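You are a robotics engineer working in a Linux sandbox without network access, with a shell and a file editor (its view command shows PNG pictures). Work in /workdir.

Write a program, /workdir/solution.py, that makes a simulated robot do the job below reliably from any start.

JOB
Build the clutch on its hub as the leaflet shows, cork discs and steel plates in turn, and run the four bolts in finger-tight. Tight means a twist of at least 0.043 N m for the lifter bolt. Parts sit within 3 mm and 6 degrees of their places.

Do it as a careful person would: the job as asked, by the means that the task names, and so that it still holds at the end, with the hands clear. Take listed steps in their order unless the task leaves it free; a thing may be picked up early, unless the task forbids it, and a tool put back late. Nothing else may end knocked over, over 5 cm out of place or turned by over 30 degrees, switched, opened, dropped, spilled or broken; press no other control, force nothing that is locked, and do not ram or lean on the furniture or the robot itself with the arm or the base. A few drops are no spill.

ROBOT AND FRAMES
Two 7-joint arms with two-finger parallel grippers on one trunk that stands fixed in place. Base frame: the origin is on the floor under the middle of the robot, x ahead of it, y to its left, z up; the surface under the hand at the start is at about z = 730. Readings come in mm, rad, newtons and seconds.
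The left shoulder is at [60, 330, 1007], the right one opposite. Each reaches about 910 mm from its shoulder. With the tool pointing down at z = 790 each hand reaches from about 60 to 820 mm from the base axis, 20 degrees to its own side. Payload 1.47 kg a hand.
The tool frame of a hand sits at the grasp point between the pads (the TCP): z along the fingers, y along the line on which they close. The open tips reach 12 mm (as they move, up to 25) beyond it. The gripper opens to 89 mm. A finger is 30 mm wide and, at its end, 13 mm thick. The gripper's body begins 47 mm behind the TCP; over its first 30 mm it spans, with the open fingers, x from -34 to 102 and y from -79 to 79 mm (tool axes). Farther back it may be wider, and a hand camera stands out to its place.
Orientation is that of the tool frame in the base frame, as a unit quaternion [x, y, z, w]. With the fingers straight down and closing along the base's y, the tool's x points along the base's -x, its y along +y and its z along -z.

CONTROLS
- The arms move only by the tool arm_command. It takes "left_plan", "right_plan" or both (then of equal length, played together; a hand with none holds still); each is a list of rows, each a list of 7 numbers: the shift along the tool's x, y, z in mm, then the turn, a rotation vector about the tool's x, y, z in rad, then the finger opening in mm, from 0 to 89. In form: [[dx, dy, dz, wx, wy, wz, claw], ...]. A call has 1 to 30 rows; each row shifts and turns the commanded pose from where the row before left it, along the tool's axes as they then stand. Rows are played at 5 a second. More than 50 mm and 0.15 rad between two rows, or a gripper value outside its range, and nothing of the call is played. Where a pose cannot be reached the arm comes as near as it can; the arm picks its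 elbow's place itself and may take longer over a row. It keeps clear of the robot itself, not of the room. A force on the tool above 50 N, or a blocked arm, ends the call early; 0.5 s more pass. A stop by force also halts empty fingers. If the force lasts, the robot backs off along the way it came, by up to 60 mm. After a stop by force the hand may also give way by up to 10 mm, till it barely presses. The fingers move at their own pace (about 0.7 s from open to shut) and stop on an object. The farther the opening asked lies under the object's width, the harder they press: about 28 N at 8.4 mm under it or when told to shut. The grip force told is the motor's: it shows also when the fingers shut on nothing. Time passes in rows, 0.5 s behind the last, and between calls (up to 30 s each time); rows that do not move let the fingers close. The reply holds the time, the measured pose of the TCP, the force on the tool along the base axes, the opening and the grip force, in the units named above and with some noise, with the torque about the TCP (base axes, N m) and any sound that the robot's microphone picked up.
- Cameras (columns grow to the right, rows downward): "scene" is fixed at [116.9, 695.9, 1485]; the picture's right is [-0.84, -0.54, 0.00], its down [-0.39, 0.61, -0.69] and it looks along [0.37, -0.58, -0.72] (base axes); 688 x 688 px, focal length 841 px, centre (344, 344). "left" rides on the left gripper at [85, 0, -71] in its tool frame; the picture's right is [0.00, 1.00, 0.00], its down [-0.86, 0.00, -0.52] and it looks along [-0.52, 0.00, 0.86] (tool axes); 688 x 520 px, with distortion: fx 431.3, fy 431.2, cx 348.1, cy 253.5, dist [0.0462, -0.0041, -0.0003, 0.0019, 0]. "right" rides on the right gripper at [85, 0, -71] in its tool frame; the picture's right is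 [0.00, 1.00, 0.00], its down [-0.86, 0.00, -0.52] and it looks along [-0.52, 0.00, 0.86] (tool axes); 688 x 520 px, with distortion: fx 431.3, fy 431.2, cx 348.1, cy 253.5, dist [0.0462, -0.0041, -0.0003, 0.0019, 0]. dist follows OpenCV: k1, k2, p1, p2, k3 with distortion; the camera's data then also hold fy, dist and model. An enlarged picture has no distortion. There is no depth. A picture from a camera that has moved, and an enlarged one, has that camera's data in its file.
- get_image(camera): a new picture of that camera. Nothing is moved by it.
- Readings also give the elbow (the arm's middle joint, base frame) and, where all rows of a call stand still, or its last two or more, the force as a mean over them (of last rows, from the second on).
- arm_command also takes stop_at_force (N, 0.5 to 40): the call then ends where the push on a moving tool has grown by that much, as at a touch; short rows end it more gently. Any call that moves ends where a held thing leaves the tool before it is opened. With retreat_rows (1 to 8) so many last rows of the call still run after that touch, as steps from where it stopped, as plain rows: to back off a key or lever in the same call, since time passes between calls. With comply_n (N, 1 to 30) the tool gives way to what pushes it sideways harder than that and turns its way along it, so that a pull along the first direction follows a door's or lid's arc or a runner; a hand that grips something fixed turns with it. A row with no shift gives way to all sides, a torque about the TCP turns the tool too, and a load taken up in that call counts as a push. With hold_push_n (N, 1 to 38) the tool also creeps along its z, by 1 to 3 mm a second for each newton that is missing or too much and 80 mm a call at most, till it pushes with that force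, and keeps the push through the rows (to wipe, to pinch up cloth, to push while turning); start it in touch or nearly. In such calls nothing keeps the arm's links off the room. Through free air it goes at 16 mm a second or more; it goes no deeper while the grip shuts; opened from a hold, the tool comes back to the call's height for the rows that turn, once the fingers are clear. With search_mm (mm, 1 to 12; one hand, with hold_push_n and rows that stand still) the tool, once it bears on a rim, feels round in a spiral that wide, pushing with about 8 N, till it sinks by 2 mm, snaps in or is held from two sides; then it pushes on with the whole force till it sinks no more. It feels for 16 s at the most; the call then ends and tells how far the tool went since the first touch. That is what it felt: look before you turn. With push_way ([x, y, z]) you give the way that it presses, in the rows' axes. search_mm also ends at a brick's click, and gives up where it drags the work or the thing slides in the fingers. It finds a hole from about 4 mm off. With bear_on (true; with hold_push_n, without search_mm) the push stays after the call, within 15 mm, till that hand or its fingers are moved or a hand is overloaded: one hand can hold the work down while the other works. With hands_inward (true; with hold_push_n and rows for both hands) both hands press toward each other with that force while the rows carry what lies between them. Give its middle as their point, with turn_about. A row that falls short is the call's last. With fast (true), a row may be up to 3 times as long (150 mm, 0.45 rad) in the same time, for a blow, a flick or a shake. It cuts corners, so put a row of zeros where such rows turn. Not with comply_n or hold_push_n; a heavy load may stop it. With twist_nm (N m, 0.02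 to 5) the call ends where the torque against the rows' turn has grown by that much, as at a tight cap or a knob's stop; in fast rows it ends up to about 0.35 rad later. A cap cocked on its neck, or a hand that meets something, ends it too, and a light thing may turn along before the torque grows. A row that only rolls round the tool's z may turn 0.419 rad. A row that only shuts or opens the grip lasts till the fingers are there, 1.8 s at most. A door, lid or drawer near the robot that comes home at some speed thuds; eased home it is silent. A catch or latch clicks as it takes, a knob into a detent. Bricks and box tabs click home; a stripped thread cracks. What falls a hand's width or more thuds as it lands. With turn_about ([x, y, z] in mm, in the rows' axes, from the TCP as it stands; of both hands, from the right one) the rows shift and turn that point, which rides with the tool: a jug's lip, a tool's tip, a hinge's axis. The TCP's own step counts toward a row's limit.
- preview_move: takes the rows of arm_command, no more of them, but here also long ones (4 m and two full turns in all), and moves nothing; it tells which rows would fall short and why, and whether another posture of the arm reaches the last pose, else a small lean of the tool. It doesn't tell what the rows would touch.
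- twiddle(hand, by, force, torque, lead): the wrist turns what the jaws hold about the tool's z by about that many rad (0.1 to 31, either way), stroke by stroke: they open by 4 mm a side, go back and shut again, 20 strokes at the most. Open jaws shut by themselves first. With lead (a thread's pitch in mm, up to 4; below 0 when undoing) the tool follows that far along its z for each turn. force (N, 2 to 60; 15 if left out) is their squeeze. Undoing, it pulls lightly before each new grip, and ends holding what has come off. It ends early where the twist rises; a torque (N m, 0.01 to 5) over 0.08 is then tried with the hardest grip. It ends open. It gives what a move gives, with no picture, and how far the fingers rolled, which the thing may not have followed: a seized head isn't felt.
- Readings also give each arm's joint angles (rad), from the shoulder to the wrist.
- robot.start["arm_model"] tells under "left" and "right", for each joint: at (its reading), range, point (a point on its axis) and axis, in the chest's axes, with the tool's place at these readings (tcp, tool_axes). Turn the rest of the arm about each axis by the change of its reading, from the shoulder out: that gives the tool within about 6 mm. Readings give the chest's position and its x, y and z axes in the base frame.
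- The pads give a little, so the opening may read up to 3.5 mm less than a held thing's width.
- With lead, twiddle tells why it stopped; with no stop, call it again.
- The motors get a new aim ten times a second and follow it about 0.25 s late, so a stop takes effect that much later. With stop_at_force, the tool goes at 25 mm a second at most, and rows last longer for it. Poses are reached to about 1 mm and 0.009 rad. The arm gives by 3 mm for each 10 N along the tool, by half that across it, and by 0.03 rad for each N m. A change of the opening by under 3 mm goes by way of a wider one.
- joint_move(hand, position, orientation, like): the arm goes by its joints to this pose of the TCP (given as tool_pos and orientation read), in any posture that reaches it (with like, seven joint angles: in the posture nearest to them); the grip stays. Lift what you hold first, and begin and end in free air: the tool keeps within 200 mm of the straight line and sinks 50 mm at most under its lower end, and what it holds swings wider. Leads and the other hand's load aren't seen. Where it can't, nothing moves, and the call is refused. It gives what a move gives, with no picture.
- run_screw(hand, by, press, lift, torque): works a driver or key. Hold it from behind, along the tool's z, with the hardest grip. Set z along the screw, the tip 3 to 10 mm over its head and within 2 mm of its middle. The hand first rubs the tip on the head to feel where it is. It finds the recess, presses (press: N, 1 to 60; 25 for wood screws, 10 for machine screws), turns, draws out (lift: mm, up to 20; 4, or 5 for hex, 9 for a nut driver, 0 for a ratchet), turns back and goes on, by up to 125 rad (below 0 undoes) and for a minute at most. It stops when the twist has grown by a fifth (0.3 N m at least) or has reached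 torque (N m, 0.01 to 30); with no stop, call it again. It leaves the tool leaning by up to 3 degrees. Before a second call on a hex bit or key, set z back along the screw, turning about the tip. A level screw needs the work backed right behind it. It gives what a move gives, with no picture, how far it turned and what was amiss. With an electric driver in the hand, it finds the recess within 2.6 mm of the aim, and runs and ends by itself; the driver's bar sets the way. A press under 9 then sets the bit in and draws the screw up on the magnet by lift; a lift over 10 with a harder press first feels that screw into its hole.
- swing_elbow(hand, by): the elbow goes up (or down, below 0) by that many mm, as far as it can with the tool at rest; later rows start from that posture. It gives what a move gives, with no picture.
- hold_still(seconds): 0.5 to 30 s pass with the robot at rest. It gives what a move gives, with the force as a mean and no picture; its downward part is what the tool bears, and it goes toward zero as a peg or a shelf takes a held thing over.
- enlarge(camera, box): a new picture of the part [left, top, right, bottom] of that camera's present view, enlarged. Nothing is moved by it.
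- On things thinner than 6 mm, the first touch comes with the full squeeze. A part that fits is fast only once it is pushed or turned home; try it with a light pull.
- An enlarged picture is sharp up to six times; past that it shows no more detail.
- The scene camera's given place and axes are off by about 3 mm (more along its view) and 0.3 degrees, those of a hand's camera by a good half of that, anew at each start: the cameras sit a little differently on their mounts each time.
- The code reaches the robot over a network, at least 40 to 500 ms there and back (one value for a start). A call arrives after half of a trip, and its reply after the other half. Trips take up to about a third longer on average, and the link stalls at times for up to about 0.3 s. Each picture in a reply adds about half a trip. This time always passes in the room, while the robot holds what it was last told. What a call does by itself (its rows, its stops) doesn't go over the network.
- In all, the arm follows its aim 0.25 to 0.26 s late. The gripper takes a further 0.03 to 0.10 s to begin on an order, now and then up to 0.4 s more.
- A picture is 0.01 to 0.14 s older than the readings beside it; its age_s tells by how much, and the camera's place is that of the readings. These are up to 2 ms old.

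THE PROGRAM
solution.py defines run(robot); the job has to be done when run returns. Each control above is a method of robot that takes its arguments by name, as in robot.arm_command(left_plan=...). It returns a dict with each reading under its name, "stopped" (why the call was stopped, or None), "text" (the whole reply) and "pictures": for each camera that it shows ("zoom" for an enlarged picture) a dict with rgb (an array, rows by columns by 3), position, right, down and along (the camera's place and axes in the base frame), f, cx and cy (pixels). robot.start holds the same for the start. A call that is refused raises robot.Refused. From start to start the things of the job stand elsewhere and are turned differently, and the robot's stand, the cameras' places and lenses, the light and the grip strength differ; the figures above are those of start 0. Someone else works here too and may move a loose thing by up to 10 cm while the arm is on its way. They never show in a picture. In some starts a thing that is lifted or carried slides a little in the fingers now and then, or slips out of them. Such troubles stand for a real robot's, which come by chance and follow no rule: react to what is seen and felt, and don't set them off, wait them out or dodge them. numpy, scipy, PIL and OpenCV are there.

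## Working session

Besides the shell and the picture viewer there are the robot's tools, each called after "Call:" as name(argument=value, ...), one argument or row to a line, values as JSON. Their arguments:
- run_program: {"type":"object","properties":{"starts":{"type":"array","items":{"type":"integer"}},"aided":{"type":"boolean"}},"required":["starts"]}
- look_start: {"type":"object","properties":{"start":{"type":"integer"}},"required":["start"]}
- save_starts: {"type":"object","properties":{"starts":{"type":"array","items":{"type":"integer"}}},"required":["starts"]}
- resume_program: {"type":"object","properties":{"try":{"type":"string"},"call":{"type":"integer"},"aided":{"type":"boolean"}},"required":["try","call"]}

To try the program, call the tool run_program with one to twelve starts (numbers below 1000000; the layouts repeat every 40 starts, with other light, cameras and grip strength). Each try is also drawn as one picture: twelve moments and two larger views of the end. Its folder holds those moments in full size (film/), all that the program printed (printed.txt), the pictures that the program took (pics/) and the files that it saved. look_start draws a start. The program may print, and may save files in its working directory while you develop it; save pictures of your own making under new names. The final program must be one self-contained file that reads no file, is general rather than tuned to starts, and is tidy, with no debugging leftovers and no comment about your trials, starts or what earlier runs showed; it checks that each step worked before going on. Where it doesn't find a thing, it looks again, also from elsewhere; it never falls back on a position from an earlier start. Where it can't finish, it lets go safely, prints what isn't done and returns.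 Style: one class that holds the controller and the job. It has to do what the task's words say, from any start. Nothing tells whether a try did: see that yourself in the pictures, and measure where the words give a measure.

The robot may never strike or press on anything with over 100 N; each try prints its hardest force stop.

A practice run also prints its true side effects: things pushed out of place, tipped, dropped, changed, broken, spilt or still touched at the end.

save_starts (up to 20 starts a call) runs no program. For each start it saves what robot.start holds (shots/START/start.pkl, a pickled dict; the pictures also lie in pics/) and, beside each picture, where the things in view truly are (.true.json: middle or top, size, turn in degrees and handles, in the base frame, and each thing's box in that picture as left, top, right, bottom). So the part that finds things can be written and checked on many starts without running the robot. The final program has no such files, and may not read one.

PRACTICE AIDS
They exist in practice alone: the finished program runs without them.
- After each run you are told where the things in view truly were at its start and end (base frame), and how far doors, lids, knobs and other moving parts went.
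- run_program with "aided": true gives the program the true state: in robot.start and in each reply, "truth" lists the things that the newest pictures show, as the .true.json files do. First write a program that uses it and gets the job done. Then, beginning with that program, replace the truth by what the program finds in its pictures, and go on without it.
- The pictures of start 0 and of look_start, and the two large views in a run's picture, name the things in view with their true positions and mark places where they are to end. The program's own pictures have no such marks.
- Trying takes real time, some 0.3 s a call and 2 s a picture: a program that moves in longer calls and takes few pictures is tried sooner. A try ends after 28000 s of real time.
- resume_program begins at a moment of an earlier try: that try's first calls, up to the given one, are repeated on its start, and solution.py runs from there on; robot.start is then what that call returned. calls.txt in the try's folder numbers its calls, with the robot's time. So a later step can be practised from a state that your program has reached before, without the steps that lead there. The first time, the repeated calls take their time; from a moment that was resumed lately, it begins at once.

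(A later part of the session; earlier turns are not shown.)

```bash
cd /workdir; cat src/c_fit.py src/d_hand.py
```

```text
# ------------------------------------------------------ pictures and fitting

def make_view(picture):
    """A picture without distortion, with the pose of its camera."""
    u, _, v = np.linalg.svd(np.array([picture["right"], picture["down"], picture["along"]]).T)
    rgb = np.asarray(picture["rgb"])
    return Record(rgb=rgb, pose=(np.array(picture["position"], float), u @ v), focal=picture["f"],
                  centre=np.array([picture["cx"], picture["cy"]]) - 0.5, blurred={},
                  free=np.ones(rgb.shape[:2], np.uint8))


def project(view, points):
    local = to_local(view.pose, points)
    return view.centre + view.focal * local[..., :2] / np.maximum(local[..., 2:], 1.0)


def on_level(view, pixels, z):
    """Where the rays through these pixels meet the height z."""
    flat = (np.asarray(pixels, float) - view.centre) / view.focal
    rays = np.concatenate([flat, np.ones_like(flat[..., :1])], -1) @ view.pose[1].T
    return view.pose[0] + rays * ((z - view.pose[0][2]) / np.minimum(rays[..., 2], -1e-3))[..., None]


def sample(image, pixels, border=cv2.BORDER_REPLICATE):
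    grid = np.asarray(pixels, np.float32)
    rows = grid.reshape(-1, grid.shape[-2] if grid.ndim > 2 else 1, 2)
    values = cv2.remap(image, rows, None, cv2.INTER_LINEAR, borderMode=border)
    return values.reshape(grid.shape[:-1] + image.shape[2:])


def in_sight(view, points):
    """Which points fall inside the picture and beside the fingers."""
    return sample(view.free, project(view, points), cv2.BORDER_CONSTANT) > 0


def log_image(view, blur=0.8):
    if blur not in view.blurred:
        smooth = cv2.GaussianBlur(view.rgb.astype(np.float32), (0, 0), blur)
        view.blurred[blur] = np.log(smooth + 25)
    return view.blurred[blur]


def behind_tubes(points, eye, tubes, skin=0.3):
    """Which points the tubes hide from the eye; a negative skin fattens the tubes."""
    way = eye - points
    x, y, inner, outer, bottom, top = tubes.T[..., None]
    rise = np.where(abs(way[:, 2]) < 1e-6, 1e-6, way[:, 2])
    ends = np.clip((np.array([bottom + skin, top - skin]) - points[:, 2]) / rise, 0, 1)
    first, last = ends.min(0), ends.max(0)
    start, flat = points[:, 0] - x + 1j * (points[:, 1] - y), way[:, 0] + 1j * way[:, 1] + 1e-6
    near, *far = (abs(start + t * flat) for t in (np.clip(-(start / flat).real, first, last), first, last))
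    return ((last > first) & (near < outer - skin) & (np.maximum(*far) > inner + skin)).any(0)


def behind_things(points, view, things, skin=-0.8):
    hidden, centre = np.zeros(len(points), bool), points.mean(0)
    sight, size = unit(view.pose[0] - centre), norm(points - centre).max()
    for thing in things:
        model, offset = SHAPES[thing.kind], thing.pose[0] - centre
        if norm(offset - sight * (offset @ sight)) < size + np.hypot(model.radius, model.height):
            hidden |= behind_tubes(to_local(thing.pose, points), to_local(thing.pose, view.pose[0]), model.tubes, skin)
    return hidden


def spring_envelope(eye):
    """The outline of a spring at any twist: its end coils and the flanks between them."""
    ends = SHAPES["spring"].edges
    sight, sideways = unit(eye - ends[:, :3]), unit(np.cross(ends[:, 3:6], eye - ends[:, :3]))
    sideways *= WIRE * np.sign(sideways[:, 2:] * ends[:, 9:10] + 1e-9)
    facing = sight[:, 2] * ends[:, 9]
    rims = np.c_[ends[:, :3] + sideways, ends[:, 3:6]][(facing > 0) | ((sight * ends[:, 6:9]).sum(1) > 0)]
    bore = np.c_[ends[:, :3] - sideways, ends[:, 3:6]][facing > 0.45]
    flanks = flank_lines(eye, 0, 0, 7.85, 2, 20) if norm(unit(eye - 11 * UP)[:2]) > 0.3 else rims[:0]
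    return np.vstack([rims, bore, flanks])


def spring_coils(eye):
    """Both sides of a spring's wire, where no other coil hides them."""
    middles, tangents = COIL[2::4], np.gradient(COIL, axis=0)[2::4]
    sideways = WIRE * unit(np.cross(tangents, eye - middles))
    points = np.vstack([middles + sideways, middles - sideways])
    sight = unit(eye - points)
    ahead = sight @ COIL.T - (sight * points).sum(1)[:, None]
    apart = (COIL ** 2).sum(1) - 2 * points @ COIL.T + (points ** 2).sum(1)[:, None] - ahead ** 2
    hidden = ((apart < (0.95 * WIRE) ** 2) & (ahead > 0)).any(1)
    return np.c_[points, np.tile(unit(tangents), (2, 1))][~hidden]


def flank_lines(eye, x, y, radius, bottom, top):
    across = unit(np.cross(UP, eye - [x, y, 0])) * radius
    axis = np.outer(np.arange(bottom, top + 0.1, 1.5), UP) + [x, y, 0]
    return np.c_[np.vstack([axis - across, axis + across]), np.tile(UP, (2 * len(axis), 1))]


def outline(view, kind, pose, covers=(), round_only=False):
    """Places and tangents of the edges of a shape that the view shows."""
    model = SHAPES[kind]
    eye = to_local(pose, view.pose[0])
    if kind == "spring":
        edges = spring_envelope(eye) if round_only else spring_coils(eye)
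    else:
        edges = model.edges[model.edges[:, 10] > 0] if round_only else model.edges
        sight = unit(eye - edges[:, :3])
        edges = edges[(sight[:, 2] * edges[:, 9] > 0) | ((sight * edges[:, 6:9]).sum(1) > 0.1), :6]
        edges = np.vstack([edges] + [flank_lines(eye, *flank) for flank in model.flanks
                                     if abs(unit(eye - [*flank[:2], flank[4]])[2]) < 0.96])
        edges = edges[~behind_tubes(edges[:, :3], eye, model.tubes)]
    points, tangents = to_world(pose, edges[:, :3]), edges[:, 3:] @ pose[1].T
    if not len(points):
        return points, tangents
    seen = in_sight(view, points) & ~behind_things(points, view, covers)
    return points[seen], tangents[seen]


def edge_frames(view, points, tangents, origin):
    """Pixels, their normals, and how far each moves along its normal as the pose changes."""
    pixels = project(view, points)
    along = unit(project(view, points + 0.1 * tangents) - pixels)
    normals = np.c_[along[:, 1], -along[:, 0]]
    depth = to_local(view.pose, points)[:, 2:]
    slope = np.c_[view.focal * normals, -((pixels - view.centre) * normals).sum(1)] / depth
    slope = slope @ view.pose[1].T
    return pixels, normals, np.c_[slope, np.cross(points - origin, slope)]


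def edge_profiles(view, pixels, normals, reach, step):
    """Offsets along the normals, and the contrast found at each."""
    count = int(np.ceil(reach / step)) + 1
    offsets = np.arange(-count, count + 1) * step
    blur = 0.8 if step < 1.1 else 1.6 if step < 2.2 else 3.0
    values = sample(log_image(view, blur), pixels[:, None] + offsets[:, None] * normals[:, None])
    return offsets[1:-1], norm(values[:, 2:] - values[:, :-2]) * (blur + 0.5) / step


def edge_worth(contrast):
    return contrast ** 2 / (contrast ** 2 + 0.15 ** 2)


def nearest_edges(view, pixels, normals, reach):
    """Offset of the best edge near each pixel, and how much it can be trusted."""
    step = max(0.5, reach / 8)
    offsets, contrast = edge_profiles(view, pixels, normals, reach * 1.3, step)
    before, here, after = contrast[:, :-2], contrast[:, 1:-1], contrast[:, 2:]
    peaks = here * (here >= before) * (here >= after)
    best = (np.sqrt(peaks) * np.exp(-(offsets[1:-1] / reach) ** 2)).argmax(1)
    rows = np.arange(len(best))
    before, here, after = before[rows, best], here[rows, best], after[rows, best]
    shift = np.clip(0.5 * (before - after) / (before - 2 * here + after - 1e-6), -0.5, 0.5)
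    return offsets[1 + best] + shift * step, edge_worth(peaks[rows, best])


def moved(pose, change):
    return pose[0] + change[:3], turn(change[3:]) @ pose[1]


def change_between(start, end):
    return np.r_[end[0] - start[0], turn_of(end[1] @ start[1].T)]


def spread(across, upward, tilt, twist):
    """Covariance of a pose from deviations in mm and degrees."""
    return np.diag(np.r_[across, across, upward, np.radians([tilt, tilt, twist])] ** 2)


def pixels_per_mm(view, point):
    return view.focal / max(to_local(view.pose, point)[2], 20.0)


def camera_doubt(view, thing):
    """How far a camera that is not quite where it should be may misplace a thing."""
    error = 0.6 + 0.005 * norm(view.pose[0] - thing.pose[0])
    return spread(error, error, 1.2, 1.2)


def search_pose(view, kind, pose, doubt, covers, round_only):
    """Random search, coarse to fine, for the pose whose edges lie on the most contrast."""
    random = np.random.default_rng(0)
    root = np.linalg.cholesky(doubt)
    for scale in (1.0, 0.4, 0.15):
        points, tangents = outline(view, kind, pose, covers, round_only)
        if len(points) < 12:
            break
        pixels, normals, slopes = edge_frames(view, points, tangents, pose[0])
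        slopes = slopes @ root * scale
        reach = min(3 * norm(slopes).max(), 120)
        if reach < 2.5:
            break
        step = max(0.7, reach / 22)
        offsets, contrast = edge_profiles(view, pixels, normals, reach, step)
        worth = edge_worth(contrast) + 0.25 * np.minimum(contrast, 1)
        worth[:, [0, -1]] = 0
        grid = np.mgrid[-3:3:41j, -3:3:41j].reshape(2, -1).T @ np.linalg.svd(slopes, False)[2][:2]
        trials, rows = np.vstack([grid, random.normal(size=(2000, 6))]), np.arange(len(points))
        for jitter in (0.3, 0.18, 0.1, 0.05, 0):
            columns = np.rint((trials @ slopes.T - offsets[0]) / step).astype(int)
            scores = worth[rows, np.clip(columns, 0, len(offsets) - 1)].mean(1)
            elite = trials[np.argsort(0.004 * (trials ** 2).sum(1) - scores)[:25]]
            trials = np.vstack([elite, np.repeat(elite, 24, 0) + jitter * random.normal(size=(600, 6))])
        pose = moved(pose, root @ elite[0] * scale)
    return pose


def share_met(view, pixels, normals, met):
    """The share of edges that the picture shows running the right way, in the direction where it is least."""
    ways = 1.2 * np.stack([normals, normals[:, ::-1] * [1, -1]], 1)
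    across, along = norm(sample(log_image(view, 1.6), pixels[:, None] + ways)
                         - sample(log_image(view, 1.6), pixels[:, None] - ways)).T
    met = met * np.exp(-(np.arctan2(along, across) / 0.6) ** 4)
    shares = np.linalg.solve(normals.T @ normals + 1e-3 * np.eye(2), normals.T @ (normals * met[:, None]))
    return np.linalg.eigvals(shares).real.min() * min(1, len(met) / 30)


def polish_pose(view, kind, pose, prior, doubt, covers, round_only=False):
    """Robust least squares on the nearest edges; the score is the share of edges that are met."""
    weight = np.linalg.inv(doubt)
    fine = 0.5 + 0.12 * pixels_per_mm(view, pose[0])
    for reach in fine * np.array([3.0, 2.2, 1.6, 1.6]):
        points, tangents = outline(view, kind, pose, covers, round_only)
        if len(points) < 12:
            return Record(kind=kind, pose=pose, doubt=doubt, score=0.0, proof=0.0)
        pixels, normals, slopes = edge_frames(view, points, tangents, pose[0])
        offsets, trust = nearest_edges(view, pixels, normals, reach)
        change, strayed = np.zeros(6), change_between(prior, pose)
        for _ in range(4):
            misses = offsets - slopes @ change
            weights = trust / (1 + (misses / (0.4 * reach)) ** 2) ** 2 / (1.5 * fine) ** 2
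            system = slopes.T @ (slopes * weights[:, None]) + weight
            change = np.linalg.solve(system, slopes.T @ (weights * offsets) - weight @ strayed)
        pose = moved(pose, change)
    met = trust * np.exp(-0.5 * (misses / fine) ** 2)
    return Record(kind=kind, pose=pose, doubt=np.linalg.inv(system), score=met.sum() / max(len(met), 30),
                  proof=share_met(view, pixels + offsets[:, None] * normals, normals, met))


def best_twist(view, kind, pose, covers):
    """The turn about a shape's own axis at which its edges fit best."""
    period = SHAPES[kind].period
    reach = 1 + 0.6 * pixels_per_mm(view, pose[0])
    best = (-1.0, pose)
    for angle in np.arange(24) * period / 24 - period / 2:
        trial = (pose[0], pose[1] @ about_z(angle))
        points, tangents = outline(view, kind, trial, covers)
        if len(points) >= 12:
            offsets, trust = nearest_edges(view, *edge_frames(view, points, tangents, pose[0])[:2], reach)
            score = (trust * np.exp(-(offsets / reach) ** 2)).mean()
            if score > best[0]:
                best = (score, trial)
    return best[1]


def fit(view, kind, pose, doubt, covers=(), any_twist=False):
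    """The thing of this kind that the view shows near a pose."""
    found = search_pose(view, kind, pose, doubt, covers, any_twist)
    if any_twist:
        rough = polish_pose(view, kind, found, pose, doubt, covers, True)
        if rough.score < 0.6 * LIKELY:
            return rough
        twisted = best_twist(view, kind, rough.pose, covers)
        pose = (pose[0], pose[1] @ rough.pose[1].T @ twisted[1])
        found = search_pose(view, kind, twisted, 2 * rough.doubt + spread(0.4, 0.6, 1, 1), covers, False)
    return polish_pose(view, kind, found, pose, doubt, covers)


def convincing(found, extra=0.0):
    """Whether a fit is good enough; a bolt has so few edges that it has to prove more."""
    return found.score > LIKELY + extra and (found.kind != "bolt" or found.proof > 0.3 + extra)


# ------------------------------------------------------------- hand and arm

CAMERA_WAY = unit([-0.5175, 0, 0.8557])
MOUNT = (np.array([85.0, 0, -71]), np.array([[0, 1, 0], np.cross(CAMERA_WAY, [0, 1, 0]), CAMERA_WAY]).T)
FRAME = np.array([688, 520])
LENS_FOCAL, LENS_CENTRE = 431.3, np.array([348.1, 253.5])
WIDE_OPEN = 89.0


def tip_reach(opening):
    """How far the finger tips stand beyond the tool's origin."""
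    return np.sqrt(52.7 ** 2 - (opening / 2 - 9.5) ** 2) - 27.3


def hand_boxes(opening, shut=None):
    """Boxes (low corner, high corner) that the hand fills as it shuts; in its tool frame, fingers first."""
    shut = opening if shut is None else shut
    half, tip = opening / 2, max(tip_reach(opening), tip_reach(shut))
    finger = [((-15.5, shut / 2, tip - 57), (15.5, half + 9.5, tip)),
              ((-15.5, shut / 2, tip - 57), (15.5, half + 12.8, tip - 4)),
              ((-16, half, -95), (16, 44 + 0.82 * half, tip - 35 - half / 2))]
    mirrored = [((x0, -y1, z0), (x1, -y0, z1)) for (x0, y0, z0), (x1, y1, z1) in finger]
    body = [((-38, -52, -160), (38, 52, -46)), ((30, -16, -102), (109, 16, -60)),
            ((-58, -25, -122), (-30, 25, -80)), ((-48, -48, -290), (48, 48, -160))]
    return np.array([box for pair in zip(finger, mirrored) for box in pair] + body, float)


def box_corners(boxes):
    return np.stack([boxes[..., corner, [0, 1, 2]] for corner in product((0, 1), repeat=3)], -2)


def finger_outline(opening):
    """Places and tangents of the fingers' outline as the hand camera sees it."""
    half, tip = opening / 2, tip_reach(opening)
    rows = []
    for side in (-1, 1):
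        rows += [(x, side * half, tip - 1.2, 1, 0, 0) for x in np.arange(-10, 10.1, 1.5)]
        rows += [(-15, side * half, tip - z, 0, 0, 1) for z in np.arange(6, 26, 1.5)]
        rows += [(16, side * (half + 6.8), tip - z, 0, 0, 1) for z in np.arange(5, 17, 1.5)]
        rows += [(15.03, side * (half + y), tip - 1.38, 0, 1, 0) for y in np.arange(3, 6.1, 0.4)]
    rows = np.array(rows)
    return rows[:, :3], rows[:, 3:]


def mount_from_fingers(views, opening):
    """The pose of a hand camera in its tool frame that puts the fingers where these views show them."""
    points, tangents = finger_outline(opening)
    shift = np.zeros(3)
    for search in (2.5, 0.5, 0):
        found = []
        for view in views:
            view.pose = (MOUNT[0] + shift, MOUNT[1])
            seen = in_sight(view, points)
            pixels, normals, slopes = edge_frames(view, points[seen], tangents[seen], 0)
            found.append((view, pixels, normals, -slopes[:, :3]))
        slopes = np.vstack([item[3] for item in found])
        if search:
            reach = 9 * search * norm(slopes).max() / 3
            profiles = [edge_profiles(*item[:3], reach, reach / 40) for item in found]
            offsets, worth = profiles[0][0], np.minimum(np.vstack([p[1] for p in profiles]), 1)
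            trials = np.random.default_rng(0).normal(size=(20000, 3)) * search
            columns = np.rint((trials @ slopes.T - offsets[0]) / (reach / 40)).astype(int)
            scores = worth[np.arange(len(worth)), np.clip(columns, 0, len(offsets) - 1)].mean(1)
            shift = shift + trials[scores.argmax()]
        else:
            offsets, trust = np.hstack([nearest_edges(*item[:3], 4.0) for item in found])
            shift = shift + np.linalg.lstsq(slopes * trust[:, None], offsets * trust, rcond=None)[0]
    return MOUNT[0] + shift, MOUNT[1]


def arm_chain(model, angles):
    """Points and axes of the joints, and the tool's pose, for these joint angles."""
    origin, axes = model.chest, np.eye(3)
    points, ways = [], []
    for way, point, angle in zip(model.axes, model.points, angles - model.at):
        points.append(axes @ point + origin)
        ways.append(axes @ way)
        step = turn(way * angle)
        origin, axes = origin + axes @ (point - step @ point), axes @ step
    return np.array(points), np.array(ways), compose((origin, axes), model.tool)


def arm_angles(model, pose, lean=0.0):
    """Joint angles for a tool pose with the elbow up and leaning inward by so many mm, or None."""
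    wrist = pose[0] - 247 * pose[1][:, 2] - model.shoulder
    if norm(wrist) > 720:
        return None
    bearing = heading(wrist)
    inward = spoke(bearing + 90) * model.side
    angles = np.array([model.side * np.radians(bearing), 0.2, 0, 1.7, 0, 1.5, 0])
    left = arm_chain(model, angles)[2][1].T @ pose[1]
    angles[6] = model.side * np.arctan2(left[1, 0] - left[0, 1], left[0, 0] + left[1, 1])
    for leaning in (False, True) if lean else (False,):
        for _ in range(30):
            points, ways, tool = arm_chain(model, angles)
            if leaning:
                row = np.r_[np.cross(ways[:3], points[3] - points[:3]) @ inward, 0, 0, 0, 0]
                off = lean - (points[3] - model.shoulder) @ inward
            else:
                row, off = np.eye(7)[2] * 200, -200 * angles[2]
            miss = np.r_[pose[0] - tool[0], 200 * turn_of(pose[1] @ tool[1].T), off]
            if norm(miss) < 0.05:
                break
            slopes = np.vstack([np.cross(ways, tool[0] - points).T, 200 * ways.T, row])
            step = np.linalg.solve(slopes.T @ slopes + 9 * np.eye(7), slopes.T @ miss)
            angles = angles + step * min(1, 0.4 / abs(step).max())
    angles[6] = wrap(angles[6], 2 * np.pi)
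    inside = (angles > model.limits[:, 0] + 0.1) & (angles < model.limits[:, 1] - 0.1)
    return angles if norm(miss[:6]) < 0.3 and inside.all() and angles[3] > 0.6 else None


def forearm_edge(points, ways):
    """The least y of the right forearm, whose motor stands out sideways at the elbow."""
    along = unit(points[4] - points[3])
    return min((points[3] - 120 * ways[3])[1] - 32, (points[3] + 100 * along - 100 * ways[3])[1] - 45)
```

```bash
cd /workdir; cat src/e_room.py src/f_hint.py
```

```text
# ------------------------------------------------------------ room and grips
# Obstacles are rows of x, y, z and a radius.

def surface(model):
    """Points spread over a shape, a few mm apart."""
    points = [model.edges[:, :3]]
    for x, y, inner, outer, bottom, top in model.tubes:
        for radius in np.linspace(inner, outer, int((outer - inner) / 6) + 2):
            levels = int((top - bottom) / 6) + 2 if radius in (inner, outer) else 2
            ring = circle(radius, max(6, int(radius * 1.8)), (x, y))[0]
            points += [ring + z * UP for z in np.linspace(bottom, top, levels)]
    points = np.vstack(points)
    return points[np.unique(np.rint(points / [2, 2, 1]), axis=0, return_index=True)[1]]


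SURFACES = {kind: surface(model) for kind, model in SHAPES.items()}
BASE_PLATE = np.mgrid[-56:57:4, -66:67:4, -3:-2].reshape(3, -1).T


def skin(thing):
    return to_world(thing.pose, SURFACES[thing.kind])


def middle(thing):
    return to_world(thing.pose, UP * SHAPES[thing.kind].height / 2)


def balls(points, radius):
    return np.c_[points, np.full(len(points), radius)]


def box_gaps(boxes, points, radii):
    """For each box, how far the nearest ball is from it; below zero if one is inside."""
    if not len(points):
        return np.full(len(boxes), 99.0)
    outside = np.maximum(boxes[:, None, 0] - points, points - boxes[:, None, 1])
    return (norm(np.maximum(outside, 0)) + np.minimum(outside.max(2), 0) - radii).min(1)


def ball_gap(first, second):
    if not len(first) or not len(second):
        return 99.0
    return (cdist(first[:, :3], second[:, :3]) - first[:, 3:] - second[:, 3]).min()


def arm_balls(points):
    """Balls that fill an arm from the elbow to the wrist."""
    return balls(np.vstack([np.linspace(points[3], points[4], 7), np.linspace(points[4], points[6], 3)[1:]]), 55)


def poses_between(start, end, step):
    """Poses along a straight line, both ends included, at most a step apart."""
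    change = change_between(start, end)
    count = int(max(1, np.ceil(norm(change[:3]) / step), np.ceil(norm(change[3:]) / 0.12)))
    return [moved(start, change * k / count) for k in range(count + 1)]


def hand_axes(yaw, lean):
    """Tool axes; a positive lean raises the camera, and at yaw 180 the camera is ahead."""
    return about_z(yaw) @ about_y(lean) @ FINGERS_DOWN


def make_grip(thing, frame, yaw, lean, point, below, width, cost, across=None, play=7.0, squeeze=None, least=None):
    """A grip on a point, with the fingers reaching so far below it along the frame's z.

    The point lies so far across the pads from their middle; left out, it lies over their lowest corner.
    """
    axes, slant = frame @ hand_axes(yaw, lean), np.radians(abs(lean))
    if across is None:
        across = np.sign(lean) * min(below / (2 * np.sin(slant) + 1e-9) - 16, 0)
        back = (below - (16 - abs(across)) * np.sin(slant)) / np.cos(slant)
    else:
        back = below * np.cos(slant)
    pose = (point - axes @ [across, 0, tip_reach(width) - back], axes)
    return Record(local=compose(inverse(thing.pose), pose), way=frame[:, 2], width=width, cost=cost,
                  opening=width + play, claw=0.0 if squeeze is None else width - squeeze,
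                  point=to_local(thing.pose, point), below=below, least=below - 1.2 if least is None else least,
                  floored=False)


def rim_grips(thing):
    """Pinches across the rim of a disc or plate, with upright fingers or with their corners.

    The farther the fingers reach past the rim, the surer the grip; the last resort is to feel for what lies under it.
    """
    cork, half = thing.kind == "cork", SHAPES[thing.kind].height / 2
    outer = 57 if cork else 51.1
    for lean, reach, cost in ((0, 3, 0), (30, 5, 3), (45, 5, 3), (0, 1.7, 3), (45, 2.7, 6), (0, -0.5, 7), (30, -0.5, 12)):
        inner, least = 40.1 if lean else 37.3, max(-0.8, reach - 1.2 - 0.5 * thing.failures)
        for angle, side in product(range(15 if lean and not cork else 0, 360, 30), (-90, 90)):
            point = to_world(thing.pose, spoke(float(angle)) * (inner + outer) / 2 + half * UP)
            grip = make_grip(thing, thing.pose[1], angle + side, lean, point, half + reach, outer - inner, cost,
                             None if lean else 0, squeeze=7.5, least=half + least)
            grip.floored = reach < 0
            yield grip


def plate_grips(thing):
    """Pinches across the raised rim of the pressure plate."""
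    for angle, side, (rank, lean) in product(range(0, 360, 15), (-90, 90), enumerate((30, 45))):
        point = to_world(thing.pose, spoke(float(angle)) * 41 + 9.5 * UP)
        yield make_grip(thing, thing.pose[1], angle + side, lean, point, 4.0, 23.7, rank, least=1.5)


def star_grips(thing):
    """Grips over two sides of the star plate, or over two opposite lobes."""
    point = to_world(thing.pose, 2.5 * UP)
    for yaw, (lean, cost) in product(range(0, 360, 90), ((0, 0), (15, 3), (-15, 4), (30, 4), (45, 5))):
        yield make_grip(thing, thing.pose[1], yaw + 45, lean, point, 2.5 if lean else 2, 59.6, cost + 1, play=8)
        if abs(lean) < 20:
            yield make_grip(thing, thing.pose[1], yaw, lean, point, 3.5 if lean else 2, 46.4, cost, play=8)


def standing_grips(thing):
    """Grips on the upper end of a spring that stands, or on the flats of a bolt's head."""
    spring = thing.kind == "spring"
    frame, point = (np.eye(3), middle(thing) + 5 * UP) if spring else (thing.pose[1], to_world(thing.pose, 18.5 * UP))
    below, width = (7, 16) if spring else (3.5, 10.5)
    for yaw in range(0, 360, 15):
        askew = 0 if spring else abs(wrap(yaw - 30, 60)) / 15
        for lean, cost in ((30, 0), (15, 1), (42, 2), (0, 3)) if spring else ((15, 0), (0, 1), (30, 1), (42, 3)):
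            yield make_grip(thing, frame, yaw, lean, point, below, width, cost + askew, play=9)
        for lean, across in ((0, -10), (0, 10), (-10, -10), (10, 10)):
            yield make_grip(thing, frame, yaw, lean, point, min(below, 4.5), width, 4 + askew, across, play=9)


def lying_grips(thing):
    """Grips from behind on a spring or bolt that lies, such that it can be stood on end."""
    axis = thing.pose[1][:, 2]
    if thing.kind == "spring":
        ends, width = [(middle(thing) + 4 * way, way) for way in (axis, -axis)], 16
    else:
        ends, width = [(to_world(thing.pose, 13.6 * UP), axis)], 14
    for (point, way), (lean, cost) in product(ends, ((60, 0), (52, 1), (45, 2.5), (-28, 4), (35, 5))):
        yield make_grip(thing, np.eye(3), heading(way) + 180 * (lean < 0), lean, point, 5, width, cost, play=9, least=3)


def stands(thing):
    return abs(thing.pose[1][2, 2]) > 0.8


def is_upside_down(thing):
    return thing.kind == "bolt" and thing.pose[1][2, 2] < -0.8


def grips_on(thing):
    if is_upside_down(thing):
        return []
    makers = {"cork": rim_grips, "steel": rim_grips, "gold": plate_grips, "star": star_grips}
    return list(makers.get(thing.kind, standing_grips if stands(thing) else lying_grips)(thing))


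def clear_run(thing, way, obstacles):
    """How far a thing has to be pushed one way till it stands free, or None if it meets something first."""
    points, centre = skin(thing), middle(thing)
    radius = norm((points - centre)[:, :2]).max()
    above = obstacles[obstacles[:, 2] + obstacles[:, 3] > points[:, 2].min() + 3.5]
    beside = above[above[:, 2] - above[:, 3] < points[:, 2].max() - 3]
    for length in np.arange(4.0, 80, 4):
        free, passing = ((norm(group[:, :2] - (centre + length * way)[:2]) - group[:, 3]).min(initial=99.0)
                         for group in (above, beside))
        if passing < min(radius, 8) - 2:
            return None
        if length > 12 and free > radius + 3:
            return length
    return None


def shoves_for(thing, obstacles, hub):
    """Pushes with the side of one slanting finger of the open hand, or of both fingers shut."""
    points, centre = skin(thing), middle(thing)
    on_base = (abs(to_local(hub.pose, centre)[:2]) < BASE_SIZE).all()
    height = (BASE_TOP if on_base else points[:, 2].min() + 1) + (14 if is_upside_down(thing) else 1.5)
    for angle in range(0, 360, 10):
        way = spoke(float(angle))
        length = clear_run(thing, way, obstacles)
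        if length is None:
            continue
        drops = on_base and (abs(to_local(hub.pose, centre + length * way)[:2]) > BASE_SIZE - 3).any()
        behind = centre - way * (((centre - points) @ way).max() + 20.5)
        for side, flip, bite, (rank, slope) in product((-90, 90), (-1, 1), (8, 6, 4, 2), enumerate((90, 60, 45, 38, 32, 27))):
            ahead, slant, opening = spoke(angle + side + 0.0), np.radians(slope), WIDE_OPEN * (slope < 50)
            along = ahead * np.cos(slant) - UP * np.sin(slant)
            axes = np.c_[flip * way, np.cross(along, flip * way), along]
            tip = np.r_[(behind + bite * ahead)[:2], height + 9.5 * np.cos(slant) + 1.2 * (slope < 35)]
            start = (tip - axes @ [0, -np.sign(axes[2, 1]) * opening / 2, tip_reach(opening)], axes)
            cost = length / 25 + 0.3 * rank + 0.1 * (7 - bite) ** 2 + 3 * max(0, -way[0]) + 1.5 * drops
            yield Record(start=start, way=way, length=length + 5, opening=opening, cost=cost)


# ------------------------------------------------------------------ finding
# The bench is mapped on a grid. A tint is the logarithm of red and of blue against green.

CELL = 2.0
GRID = np.moveaxis(np.mgrid[150:1000:CELL, -760:620:CELL], 0, -1)
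PART_LEVEL = TABLE + 13
TINTS = {"wood": (0.2, -0.29), "grey": (0.05, -0.08), "yellow": (0.26, -0.54), "green": (-0.2, -0.22),
         "blue": (-0.13, 0.13), "navy": (-0.2, 0.42), "red": (0.62, -0.14)}
# How a loose part may lie: its tilt, the step between the headings to try and the doubt in its tilt, in degrees.
LIES = {"cork": [(0, 360, 6)], "steel": [(0, 360, 6)], "gold": [(0, 360, 6)], "star": [(0, 360, 7), (18, 60, 7)],
        "spring": [(0, 360, 2), (90, 30, 6), (45, 60, 15)],
        "bolt": [(0, 360, 2), (180, 360, 2), (72, 30, 6), (100, 30, 6), (36, 60, 14)]}


def disc(radius):
    size = 2 * int(radius / CELL) + 1
    return cv2.getStructuringElement(cv2.MORPH_ELLIPSE, (size, size))


def opened(mask, radius):
    return cv2.morphologyEx(mask.astype(np.uint8), cv2.MORPH_OPEN, disc(radius)) > 0


def closed(mask, radius):
    return ~opened(~mask, radius)


def cells_of(points):
    cells = np.rint((np.reshape(points, (-1, 3))[:, :2] - GRID[0, 0]) / CELL).astype(int)
    return tuple(np.clip(cells, 0, np.array(GRID.shape[:2]) - 1).T)


def footprint(points, margin):
    """The cells within a margin of these points."""
    mask = np.zeros(GRID.shape[:2], np.uint8)
    mask[cells_of(points)] = 1
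    return cv2.dilate(mask, disc(margin)) > 0


def plan_of(view, z):
    """A view laid on the grid at a height: its colours, its edges, and which surface each cell seems to be.

    An edge is a complex number with twice its direction as the phase.
    """
    pixels = project(view, np.dstack([GRID, np.full(GRID.shape[:2], z)]))
    blur = round(max(0.8, 0.6 * pixels_per_mm(view, on_level(view, view.centre, z))), 1)
    image, shown = sample(log_image(view, blur), pixels), sample(view.free, pixels, cv2.BORDER_CONSTANT) > 0
    colour = np.log(np.exp(image) - 19)
    tint = colour[..., [0, 2]] - colour[..., [1]]
    woody = shown & (norm(tint - TINTS["wood"]) < 0.15)
    if woody.sum() > 500:
        tint += TINTS["wood"] - np.median(tint[woody], 0)
    labels = np.argmin([norm(tint - np.float32(reference)) for reference in TINTS.values()], 0)
    dx, dy = (cv2.Sobel(image, cv2.CV_32F, a, b) / 4 for a, b in ((0, 1), (1, 0)))
    edges = ((dx + 1j * dy) ** 2).sum(-1)
    edges *= cv2.erode(shown.astype(np.uint8), disc(CELL)) / (abs(edges) + 0.15 ** 2)
    return Record(view=view, z=z, light=image.mean(-1), tint=tint, shown=shown, edges=edges,
                  **{name: shown & (labels == k) for k, name in enumerate(TINTS)})


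def explained_by(plan, things, margin):
    """The cells on which these things appear."""
    points = np.vstack([np.zeros((0, 3))] + [skin(thing) for thing in things])
    return footprint(on_level(plan.view, project(plan.view, points), plan.z), margin)


def ground_in(plan, things):
    """For each cell the height of the bench, a board or a rib; ribs show as thin light lines."""
    bare = plan.shown & ~explained_by(plan, things, 3)
    painted, wooden = (cv2.GaussianBlur(np.float32(mask & bare), (0, 0), 2)
                       for mask in (plan.yellow | plan.green | plan.blue | plan.navy, plan.wood))
    board = painted > wooden
    lines = cv2.morphologyEx(np.where(bare, plan.light, plan.light.max()), cv2.MORPH_TOPHAT, disc(4)) * bare
    lines = np.uint8(lines > np.where(cv2.erode(np.uint8(board), disc(4)), 0.06, 0.16))
    _, labels, sizes, _ = cv2.connectedComponentsWithStats(lines)
    ribs = cv2.dilate(lines * (sizes[labels, cv2.CC_STAT_AREA] > 5), disc(2)) > 0
    return np.select([ribs, board], [RIB_TOP, BOARD_TOP], TABLE)


def on_circles(values, radii, width, waves=0):
    """For each cell, the mean of the values on circles round it, weighted by a wave along them."""
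    offsets = np.add.outer(np.arange(-36, 37), 1j * np.arange(-36, 37)) * CELL
    band = sum(np.exp(-0.5 * ((abs(offsets) - radius) / width) ** 2) / radius for radius in radii)
    kernel = band / band.sum() * np.exp(1j * waves * np.angle(offsets))
    parts = (np.real, np.imag) if waves else (np.real,)
    return sum(cv2.filter2D(np.float32(part(values)), -1, np.float32(part(kernel))) for part in parts)


def peaks_of(plan, response, least, apart):
    cells = np.nonzero((response > least) & (response >= cv2.dilate(response, disc(apart))))
    log('peaks', np.c_[GRID[cells], 100 * response[cells]].round().astype(int).tolist()[:12])  #D
    return [np.r_[cell, plan.z] for cell in GRID[cells][np.argsort(-response[cells])]]


def hub_hints(plan):
    """Middles of grey discs with red round them, most likely first."""
    return peaks_of(plan, on_circles(plan.red, (62,), 4) * on_circles(plan.grey, (12, 28, 42), 5), 0.08, 30)


def round_hints(plan, things, allowed):
    """Middles of what may be plates (two circles) or cork discs (a reddish band) other than these things."""
    new = plan.shown & ~explained_by(plan, things, 3)
    redness = cv2.morphologyEx(cv2.blur(plan.tint @ np.float32([1, 0.5]), (2, 2)), cv2.MORPH_TOPHAT, disc(10))
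    edges, band = plan.edges * new, np.minimum(redness / 0.16, 1) * new
    response = np.max([on_circles(edges, (40.4, 51), 1.6, 2), on_circles(edges, (31, 54.5), 1.6, 2),
                       on_circles(band, (45.5,), 2) - on_circles(band, (33, 58), 2)], 0)
    return peaks_of(plan, response * allowed, 0.27, 6)


def star_hints(plan, allowed):
    """Middles of dark rings the size of the star plate's bearing with metal round them."""
    darkness = on_circles(plan.light, (13,), 1) - on_circles(plan.light, (8,), 1)
    return peaks_of(plan, darkness * on_circles(plan.grey, (4, 8, 11), 1.5) * allowed, 0.36, 16)


def patch_hints(plan, things, allowed, kind):
    """Middles of patches with the colour and size of a spring or bolt; the things begin with the hub."""
    base = norm(GRID - on_level(plan.view, project(plan.view, things[0].pose[0]), plan.z)[:2]) < FLANGE
    if kind == "spring":
        mask = closed((plan.navy | plan.blue & base) & ~explained_by(plan, things[1:], 3), 8)
    else:
        mask = opened((plan.grey | plan.wood & base) & ~explained_by(plan, things, 4), CELL)
    glints = base | (plan.light > np.median(plan.light[plan.shown]) + 0.3) | (kind == "spring")
    count, labels = cv2.connectedComponents((mask & allowed).astype(np.uint8))
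    patches = sorted((np.nonzero(labels == label) for label in range(1, count)), key=lambda cells: -len(cells[0]))
    return [np.r_[GRID[cells].mean(0), plan.z] for cells in patches
            if 8 <= len(cells[0]) <= 350 and plan.light[cells].std() > 0.07 and glints[cells].any()]


def first_guess(view, kind, axes, point, floor, covers):
    """The pose on a floor at which what shows of a part appears in the direction of a point."""
    points, pixel = SURFACES[kind][::3] @ axes.T, project(view, point)
    lift = floor - points[:, 2].min()
    origin = np.r_[on_level(view, pixel, lift + points[:, 2].mean())[:2] - points[:, :2].mean(0), lift]
    for _ in range(3 if kind in SLIM else 0):
        shown = (points + origin)[~behind_things(points + origin, view, covers[:1])]
        if len(shown):
            origin += 0.8 * (on_level(view, pixel, shown[:, 2].mean()) - shown.mean(0))
    return origin, axes


def recognise(view, point, kinds, floor, covers):
    """The part of one of these kinds that a view shows best in the direction of a point."""
    ray = np.r_[(view.pose[0] - point) / (view.pose[0] - point)[2], 0, 0, 0]
    fits = []
    for kind in kinds:
        for tilt, step, doubt in LIES[kind]:
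            prior = spread(2.5, 0.7, doubt, 0.4 * step if 20 < tilt < 160 else 3) + 4.5 ** 2 * np.outer(ray, ray)
            for angle in range(0, 180 if tilt == 90 else 360, step):
                pose = first_guess(view, kind, about_z(angle) @ about_y(tilt), point, floor, covers)
                found = fit(view, kind, pose, prior, covers, True)
                fits.append((found.score + found.proof - 0.012 * doubt, found))
            best = max(fits, key=itemgetter(0))[1]
            if convincing(best, 0.2):
                return best
    return best


def lies_on(upper, lower):
    """Whether one thing lies over a part of another."""
    if upper is lower or norm(middle(upper) - middle(lower)) > SHAPES[upper.kind].radius + SHAPES[lower.kind].radius:
        return False
    tops, bottoms = skin(upper), skin(lower)
    first, second = np.nonzero(cdist(tops[:, :2], bottoms[:, :2]) < 1.5)
    return len(first) > 12 and (tops[first, 2] - bottoms[second, 2]).mean() > 0
```

```bash
cd /workdir; cat src/m_core.py src/n_travel.py
```

```text
# ------------------------------------------------------------------ the job

class Clutch:
    """Drives the robot and builds the clutch."""

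    def __init__(self, robot):
        self.robot = robot
        self.state = dict(robot.start)
        self.arms = {hand: self.read_arm(hand) for hand in HANDS}
        self.aim = {hand: self.measured(hand) for hand in HANDS}
        self.claw = {hand: self.opening(hand) for hand in HANDS}
        self.mount = {hand: MOUNT for hand in HANDS}
        self.bench_edge = -487.0
        self.leaflet = np.zeros((0, 4))
        self.bench = np.zeros(GRID.shape[:2], np.uint8)
        self.area, self.plain = self.bench > 0, self.bench > 0
        self.ground = np.full(GRID.shape[:2], TABLE)
        self.tried, self.setbacks = [], []
        self.hub, self.sightings = None, []
        self.loose, self.built = [], []
        self.load = dict.fromkeys(HANDS)

    # -------------------------------------------------------------- readings

    def read_arm(self, hand):
        model = self.state["arm_model"][hand]
        chest, points = np.array(self.state["chest position"], float), np.array(model["point"], float)
        return Record(chest=chest, points=points, axes=unit(model["axis"]), at=np.array(model["at"]),
                      limits=np.array(model["range"]), shoulder=chest + points[0],
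                      tool=(np.array(model["tcp"]), np.array(model["tool_axes"]).T),
                      side=1 if hand == "right" else -1)

    def call(self, control, **arguments):
        reply = getattr(self.robot, control)(**arguments)
        self.state.update(reply)
        return reply

    def measured(self, hand):
        return (np.array(self.state[hand + "_tool_pos"], float),
                Rotation.from_quat(self.state[hand + "_orientation"]).as_matrix())

    def opening(self, hand):
        return float(np.clip(self.state[hand + "_opening"], 0, WIDE_OPEN))

    def tool(self, hand):
        """Best guess of the tool's pose: the reading and the aim each err by about as much."""
        change = change_between(self.aim[hand], self.measured(hand))
        return moved(self.aim[hand], change * (0.55 if norm(change[:3]) < 3 else 1))

    # ---------------------------------------------------------------- motion

    def play(self, hand, rows, **options):
        """Plays rows; tells whether they ran to their end."""
        rows = [[float(value) for value in row] for row in rows]
        reply = self.call("arm_command", **{hand + "_plan": rows}, **options)
        for row in rows:
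            self.aim[hand] = compose(self.aim[hand], (row[:3], turn(row[3:6])))
        gave_way = "hold_push_n" in options or "comply_n" in options
        if reply["stopped"] or gave_way or norm(self.aim[hand][0] - self.measured(hand)[0]) > 8:
            self.aim[hand] = self.measured(hand)
        return not reply["stopped"]

    def follow(self, hand, poses, **options):
        """Moves the tool through poses, a row for each."""
        steps = [compose(inverse(a), b) for a, b in zip([self.aim[hand], *poses], poses)]
        rows = [[*shift, *turn_of(axes), self.claw[hand]] for shift, axes in steps]
        return all(self.play(hand, rows[k:k + 30], **options) for k in range(0, len(rows), 30))

    def slide(self, hand, pose, step=20.0, **options):
        """Moves the tool along a straight line, so many mm a row."""
        return self.follow(hand, poses_between(self.aim[hand], pose, step)[1:], **options)

    def shift(self, hand, offset, step=20.0, **options):
        return self.slide(hand, (self.aim[hand][0] + offset, self.aim[hand][1]), step, **options)

    def set_claw(self, hand, opening, rows=1):
        self.claw[hand] = float(np.clip(opening, 0, WIDE_OPEN))
        self.play(hand, [[0, 0, 0, 0, 0, 0, self.claw[hand]]] * rows)

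    def press(self, hand, force, way=-UP, rows=5, **options):
        """Creeps on along a way until the tool pushes with a force."""
        self.play(hand, [[0, 0, 0, 0, 0, 0, self.claw[hand]]] * rows, hold_push_n=force,
                  push_way=(way @ self.aim[hand][1]).tolist(), **options)

    def posture(self, hand, pose):
        """Joint angles that reach a pose and keep the arm off the wall, or None."""
        for lean in (0, 25, 50, 80):
            angles = arm_angles(self.arms[hand], pose, lean)
            if angles is None or hand == "left":
                return angles
            if forearm_edge(*arm_chain(self.arms[hand], angles)[:2]) > self.bench_edge:
                return angles
        return None

    def swing_to(self, hand, pose, angles, splits=3):
        """A move by the joints, split up if it is refused; tells whether it got there."""
        try:
            reply = self.call("joint_move", hand=hand, position=pose[0].tolist(), like=angles.tolist(),
                              orientation=Rotation.from_matrix(pose[1]).as_quat().tolist())
        except self.robot.Refused as refusal:
            log('REFUSED', refusal)  #D
            between = 0.6 * self.joints(hand) + 0.4 * angles
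            return (splits > 0 and self.swing_to(hand, arm_chain(self.arms[hand], between)[2], between, splits - 1)
                    and self.swing_to(hand, pose, angles, splits - 1))
        arrived = not reply["stopped"] and norm(self.measured(hand)[0] - pose[0]) < 6
        self.aim[hand] = pose if arrived else self.measured(hand)
        return arrived

    # -------------------------------------------------------------- pictures

    def picture(self, hand, box=(0, 0, *FRAME)):
        reply = self.call("enlarge", camera=hand, box=[int(side) for side in box])
        view = make_view(reply["pictures"]["zoom"])
        view.hand, view.tool = hand, self.tool(hand)
        view.pose = compose(view.tool, self.mount[hand])
        return view

    def look(self, hand, points=None, margin=8.0):
        """A picture, enlarged to these points and a margin in mm, with the fingers masked out."""
        box = (0, 0, *FRAME)
        if points is not None:
            local = to_local(compose(self.tool(hand), self.mount[hand]), np.atleast_2d(points))
            depth = np.maximum(local[:, 2:], 30)
            pixels, pad = LENS_CENTRE + LENS_FOCAL * local[:, :2] / depth, LENS_FOCAL * margin / depth
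            low, high = (np.clip(corner, 0, FRAME) for corner in ((pixels - pad).min(0), (pixels + pad).max(0)))
            size = FRAME * min(1, max(*((high - low) / FRAME), 0.17))
            corner = np.clip((low + high - size) / 2, 0, FRAME - size)
            box = (*corner, *(corner + size))
        view = self.picture(hand, box)
        for block in hand_boxes(self.opening(hand))[:6]:
            corners = project(view, to_world(view.tool, box_corners(block + [[-0.5], [0.5]])))
            cv2.fillConvexPoly(view.free, cv2.convexHull(np.rint(corners).astype(np.int32)), 0)
        return view

    def calibrate(self, hand):
        """Finds where the camera really sits on its hand, from the open fingers in its picture."""
        views = [self.picture(hand, (left, 248, left + 360, 520)) for left in (0, 328)]
        self.mount[hand] = mount_from_fingers(views, WIDE_OPEN - 0.1)

    # ---------------------------------------------------------------- travel

    def joints(self, hand):
        return np.array(self.state[hand + "_joint angles"], float)

    def surroundings(self, apart_from=None):
        """All that stands on the bench."""
        things = without([self.hub, *self.built, *self.loose], apart_from) if self.hub else []
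        base = [balls(to_world(self.hub.pose, BASE_PLATE), 3)] if self.hub else []
        return np.vstack([self.leaflet, *base] + [balls(skin(thing), 0) for thing in things])

    def obstacles(self, hand):
        """All that a hand must keep clear of, the other arm included."""
        other = HANDS[1 - HANDS.index(hand)]
        points, _, tool = arm_chain(self.arms[other], self.joints(other))
        others_hand = to_world(tool, [(0, 0, -20), (0, -35, -70), (0, 35, -70), (55, 0, -80), (0, 0, -140)])
        return np.vstack([self.surroundings(), arm_balls(points) + [0, 0, 0, 20], balls(others_hand, 70)])

    def room(self, pose, obstacles, opening, shut=None, floor=RIB_TOP + 4):
        """The least clearance of a hand at this pose; its body needs more than its fingers."""
        boxes = hand_boxes(opening, shut)
        local = to_local(pose, obstacles[:, :3])
        near = norm(local - [20, 0, -120]) < 200 + obstacles[:, 3]
        corners = to_world(pose, box_corners(boxes))
        gaps = np.minimum(box_gaps(boxes, local[near], obstacles[near, 3]),
                          corners[..., 1].min(1) - self.bench_edge + 14)
        return min(gaps[:4].min(), gaps[4:6].min() - 2, gaps[6:].min() - 5, corners[4:, :, 2].min() - floor)

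    def arm_room(self, hand, angles, obstacles):
        points, ways, _ = arm_chain(self.arms[hand], angles)
        links = arm_balls(points)
        gap = min(ball_gap(links, obstacles[obstacles[:, 2] > TABLE + 45]), links[:, 2].min() - TABLE - 85)
        if hand == "right":
            gap = min(gap, forearm_edge(points, ways) - self.bench_edge + 5, links[:, 1].min() - 50 - self.bench_edge)
        return gap

    def strain(self, hand, pose, obstacles, per_radian=0.0):
        """How awkward a pose is for an arm, with a cost for the way there; None where the arm cannot take it."""
        angles = self.posture(hand, pose)
        if angles is None or abs(angles[5]) < 0.2 or abs(angles[6]) > 2.6 or self.arm_room(hand, angles, obstacles) < 0:
            return None
        return (max(0, abs(angles[6]) - 1.6) + max(0, abs(angles[4]) - 1.0) + 8 * max(0, 0.4 - abs(angles[5]))
                + 4 * max(0, 1.0 - angles[3]) + 3 * max(0, angles[3] - 2.7) + 2 * abs(angles[2])
                + per_radian * abs(angles - self.joints(hand)).max())

    def load_points(self, hand, pose):
        load = self.load[hand]
        return to_world(compose(pose, load.held), SURFACES[load.kind][::5]) if load else np.zeros((0, 3))

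    def lowest(self, hand, pose):
        corners = to_world(pose, box_corners(hand_boxes(self.opening(hand)))).reshape(-1, 3)
        return np.vstack([corners, self.load_points(hand, pose)])[:, 2].min()

    def lifted(self, hand, pose):
        return pose[0] + UP * max(0, CRUISE - self.lowest(hand, pose)), pose[1]

    def way_is_clear(self, hand, postures, obstacles):
        """Whether an arm that goes through these postures draws away from all that is near and meets nothing."""
        poses = [arm_chain(self.arms[hand], angles)[2] for angles in postures]
        changes = np.array([change_between(poses[0], pose) for pose in poses])
        steps = np.diff(changes, axis=0, prepend=0)
        gone = np.cumsum(norm(steps[:, :3]) + 100 * norm(steps[:, 3:]))
        rooms = []
        for angles, pose in zip(postures, poses):
            carried = self.load_points(hand, pose)
            gaps = [self.room(pose, obstacles, self.opening(hand)), self.arm_room(hand, angles, obstacles) + 12]
            if len(carried):
                near = obstacles[norm(obstacles[:, :3] - carried.mean(0)) < 80 + obstacles[:, 3]]
                gaps += [ball_gap(balls(carried, 0), near), carried[:, 1].min() - self.bench_edge + 14]
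            rooms.append(min(gaps))

        def keeps(values, enough, slope):
            ramps = np.minimum(values[0] + slope * gone, values[-1] + slope * (gone[-1] - gone))
            return (values >= np.minimum(enough, ramps - 2)).all()

        if norm(changes[:, :2]).max() < 8 and norm(changes[:, 3:]).max() < 0.1:
            return keeps(rooms, 2, 0)
        return keeps(rooms, 10, 0.1) and keeps([self.lowest(hand, pose) for pose in poses], TABLE + 50, 0.6)

    def swing_is_clear(self, hand, start, end, obstacles):
        count = int(max(norm(change_between(*(arm_chain(self.arms[hand], angles)[2] for angles in (start, end)))[:3]),
                        250 * abs(end - start).max()) / 22)
        return self.way_is_clear(hand, np.linspace(start, end, count + 3), obstacles)

    def line_is_clear(self, hand, start, end, obstacles):
        postures = [arm_angles(self.arms[hand], pose) for pose in poses_between(start, end, 25)]
        return (all(angles is not None and abs(angles[6]) < 2.7 for angles in postures)
                and abs(np.diff(postures, axis=0)).max() < 0.7 and self.arm_room(hand, postures[-1], obstacles) > 0
                and self.way_is_clear(hand, postures, obstacles))

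    def ready_pose(self, hand):
        return np.array([430, 470 if hand == "left" else self.bench_edge + 170, 1000.0]), hand_axes(180, 0)

    def rest_pose(self, hand):
        """A pose so high that the other arm can work under it."""
        return self.ready_pose(hand)[0] + [120, 0, 250], hand_axes(180, 45)

    def rise(self, hand):
        """Lifts the tool straight up, and the elbow too if the arm has let it sink."""
        self.slide(hand, self.lifted(hand, self.aim[hand]))
        if abs(self.joints(hand)[2]) > 0.6:
            self.call("swing_elbow", hand=hand, by=300)
            log('ELBOW', np.degrees(self.joints(hand)).round())  #D

    def carry(self, hand, pose):
        """Takes the load to a pose along straight lines, without swinging it; tells whether it got there."""
        stops = [self.aim[hand], self.lifted(hand, self.aim[hand]), self.lifted(hand, pose), pose]
        legs, obstacles = list(zip(stops, stops[1:])), self.obstacles(hand)
        return (all(self.line_is_clear(hand, *leg, obstacles) for leg in legs)
                and not log('carry', hand, pose[0])  #D
                and self.follow(hand, [step for leg in legs for step in poses_between(*leg, 25)[1:]])
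                and norm(self.measured(hand)[0] - pose[0]) < 6)

    def swing_by_route(self, hand, pose):
        obstacles, over, ready = self.obstacles(hand), self.lifted(hand, pose), self.ready_pose(hand)
        high = self.lifted(hand, self.aim[hand])
        halfway, above = ((high[0] + over[0]) / 2 + [-40, 0, 80], ready[1]), (high[0] + 100 * UP, high[1])
        for route in ([], [over], [high], [high, over], [high, halfway, over], [above, over], [high, ready, over],
                      [above, ready, over]):
            route = [stop for stop in route if min(norm(change_between(stop, end)) for end in (self.aim[hand], pose)) > 1e-3]
            postures = [self.joints(hand)] + [self.posture(hand, stop) for stop in (*route, pose)]
            if all(angles is not None for angles in postures) and all(
                    self.swing_is_clear(hand, a, b, obstacles) for a, b in zip(postures, postures[1:])):
                log('travel', hand, len(route), pose[0], np.degrees(postures[-1]).round())  #D
                return all(self.swing_to(hand, stop, angles) for stop, angles in zip((*route, pose), postures[1:]))
        return False

    def travel(self, hand, pose):
        """Takes the tool, with its load if it has one, to a pose by a clear route; tells whether it got there."""
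        if self.load[hand] and self.carry(hand, pose):
            return True
        if not self.has_lost(hand) and self.swing_by_route(hand, pose):
            return True
        if self.has_lost(hand):
            return False
        log('RISE', hand, np.degrees(self.joints(hand)).round())  #D
        self.rise(hand)
        arrived = self.swing_by_route(hand, pose)
        if not arrived: log('NO TRAVEL', hand, pose[0], pose[1][:, 2], pose[1][:, 0])  #D
        return arrived

    def rest(self, hand):
        if norm(self.aim[hand][0] - self.rest_pose(hand)[0]) > 10:
            self.travel(hand, self.rest_pose(hand))

    def make_way_for(self, hand):
        self.rest(HANDS[1 - HANDS.index(hand)])

    def hands_for(self, point):
        return HANDS if point[1] > 0 else HANDS[::-1]

    def viewpoints(self, hand, point, distance, slope, bearings, obstacles):
        """Poses from which a camera sees a point at one elevation, each with its cost."""
        for bearing, roll in product(bearings[:1] if slope == 90 else bearings, range(0, 360, 30)):
            eye = point + distance * (about_z(bearing) @ about_y(-slope))[:, 0]
            camera = swing(-UP, point - eye) @ about_z(roll) @ about_x(180 - 9)
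            pose = compose((eye, camera), inverse(self.mount[hand]))
            if degrees_between(pose[1][:, 2], -UP) < 78 and self.lowest(hand, pose) > TABLE + 45:
                strain = self.strain(hand, pose, obstacles, 0.5)
                if strain is not None and self.room(pose, obstacles, WIDE_OPEN, self.opening(hand)) > 12:
                    yield strain, pose

    def view_from(self, hand, point, distance, slopes=(90, 75, 62), bearings=range(0, 360, 45)):
        """Takes a camera to where it sees a point from one of these elevations and bearings."""
        self.make_way_for(hand)
        obstacles, choices, tries = self.obstacles(hand), [], 4
        for slope in slopes:
            choices = [(cost - 2.5, pose) for cost, pose in choices]
            choices += self.viewpoints(hand, point, distance, slope, bearings, obstacles)
            choices.sort(key=itemgetter(0))
            while tries and choices and (choices[0][0] < 3 or slope == slopes[-1]):
                if self.travel(hand, choices.pop(0)[1]):
                    if self.opening(hand) < WIDE_OPEN - 2:
                        self.set_claw(hand, WIDE_OPEN)
                    return True
                tries -= 1
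        return False
```

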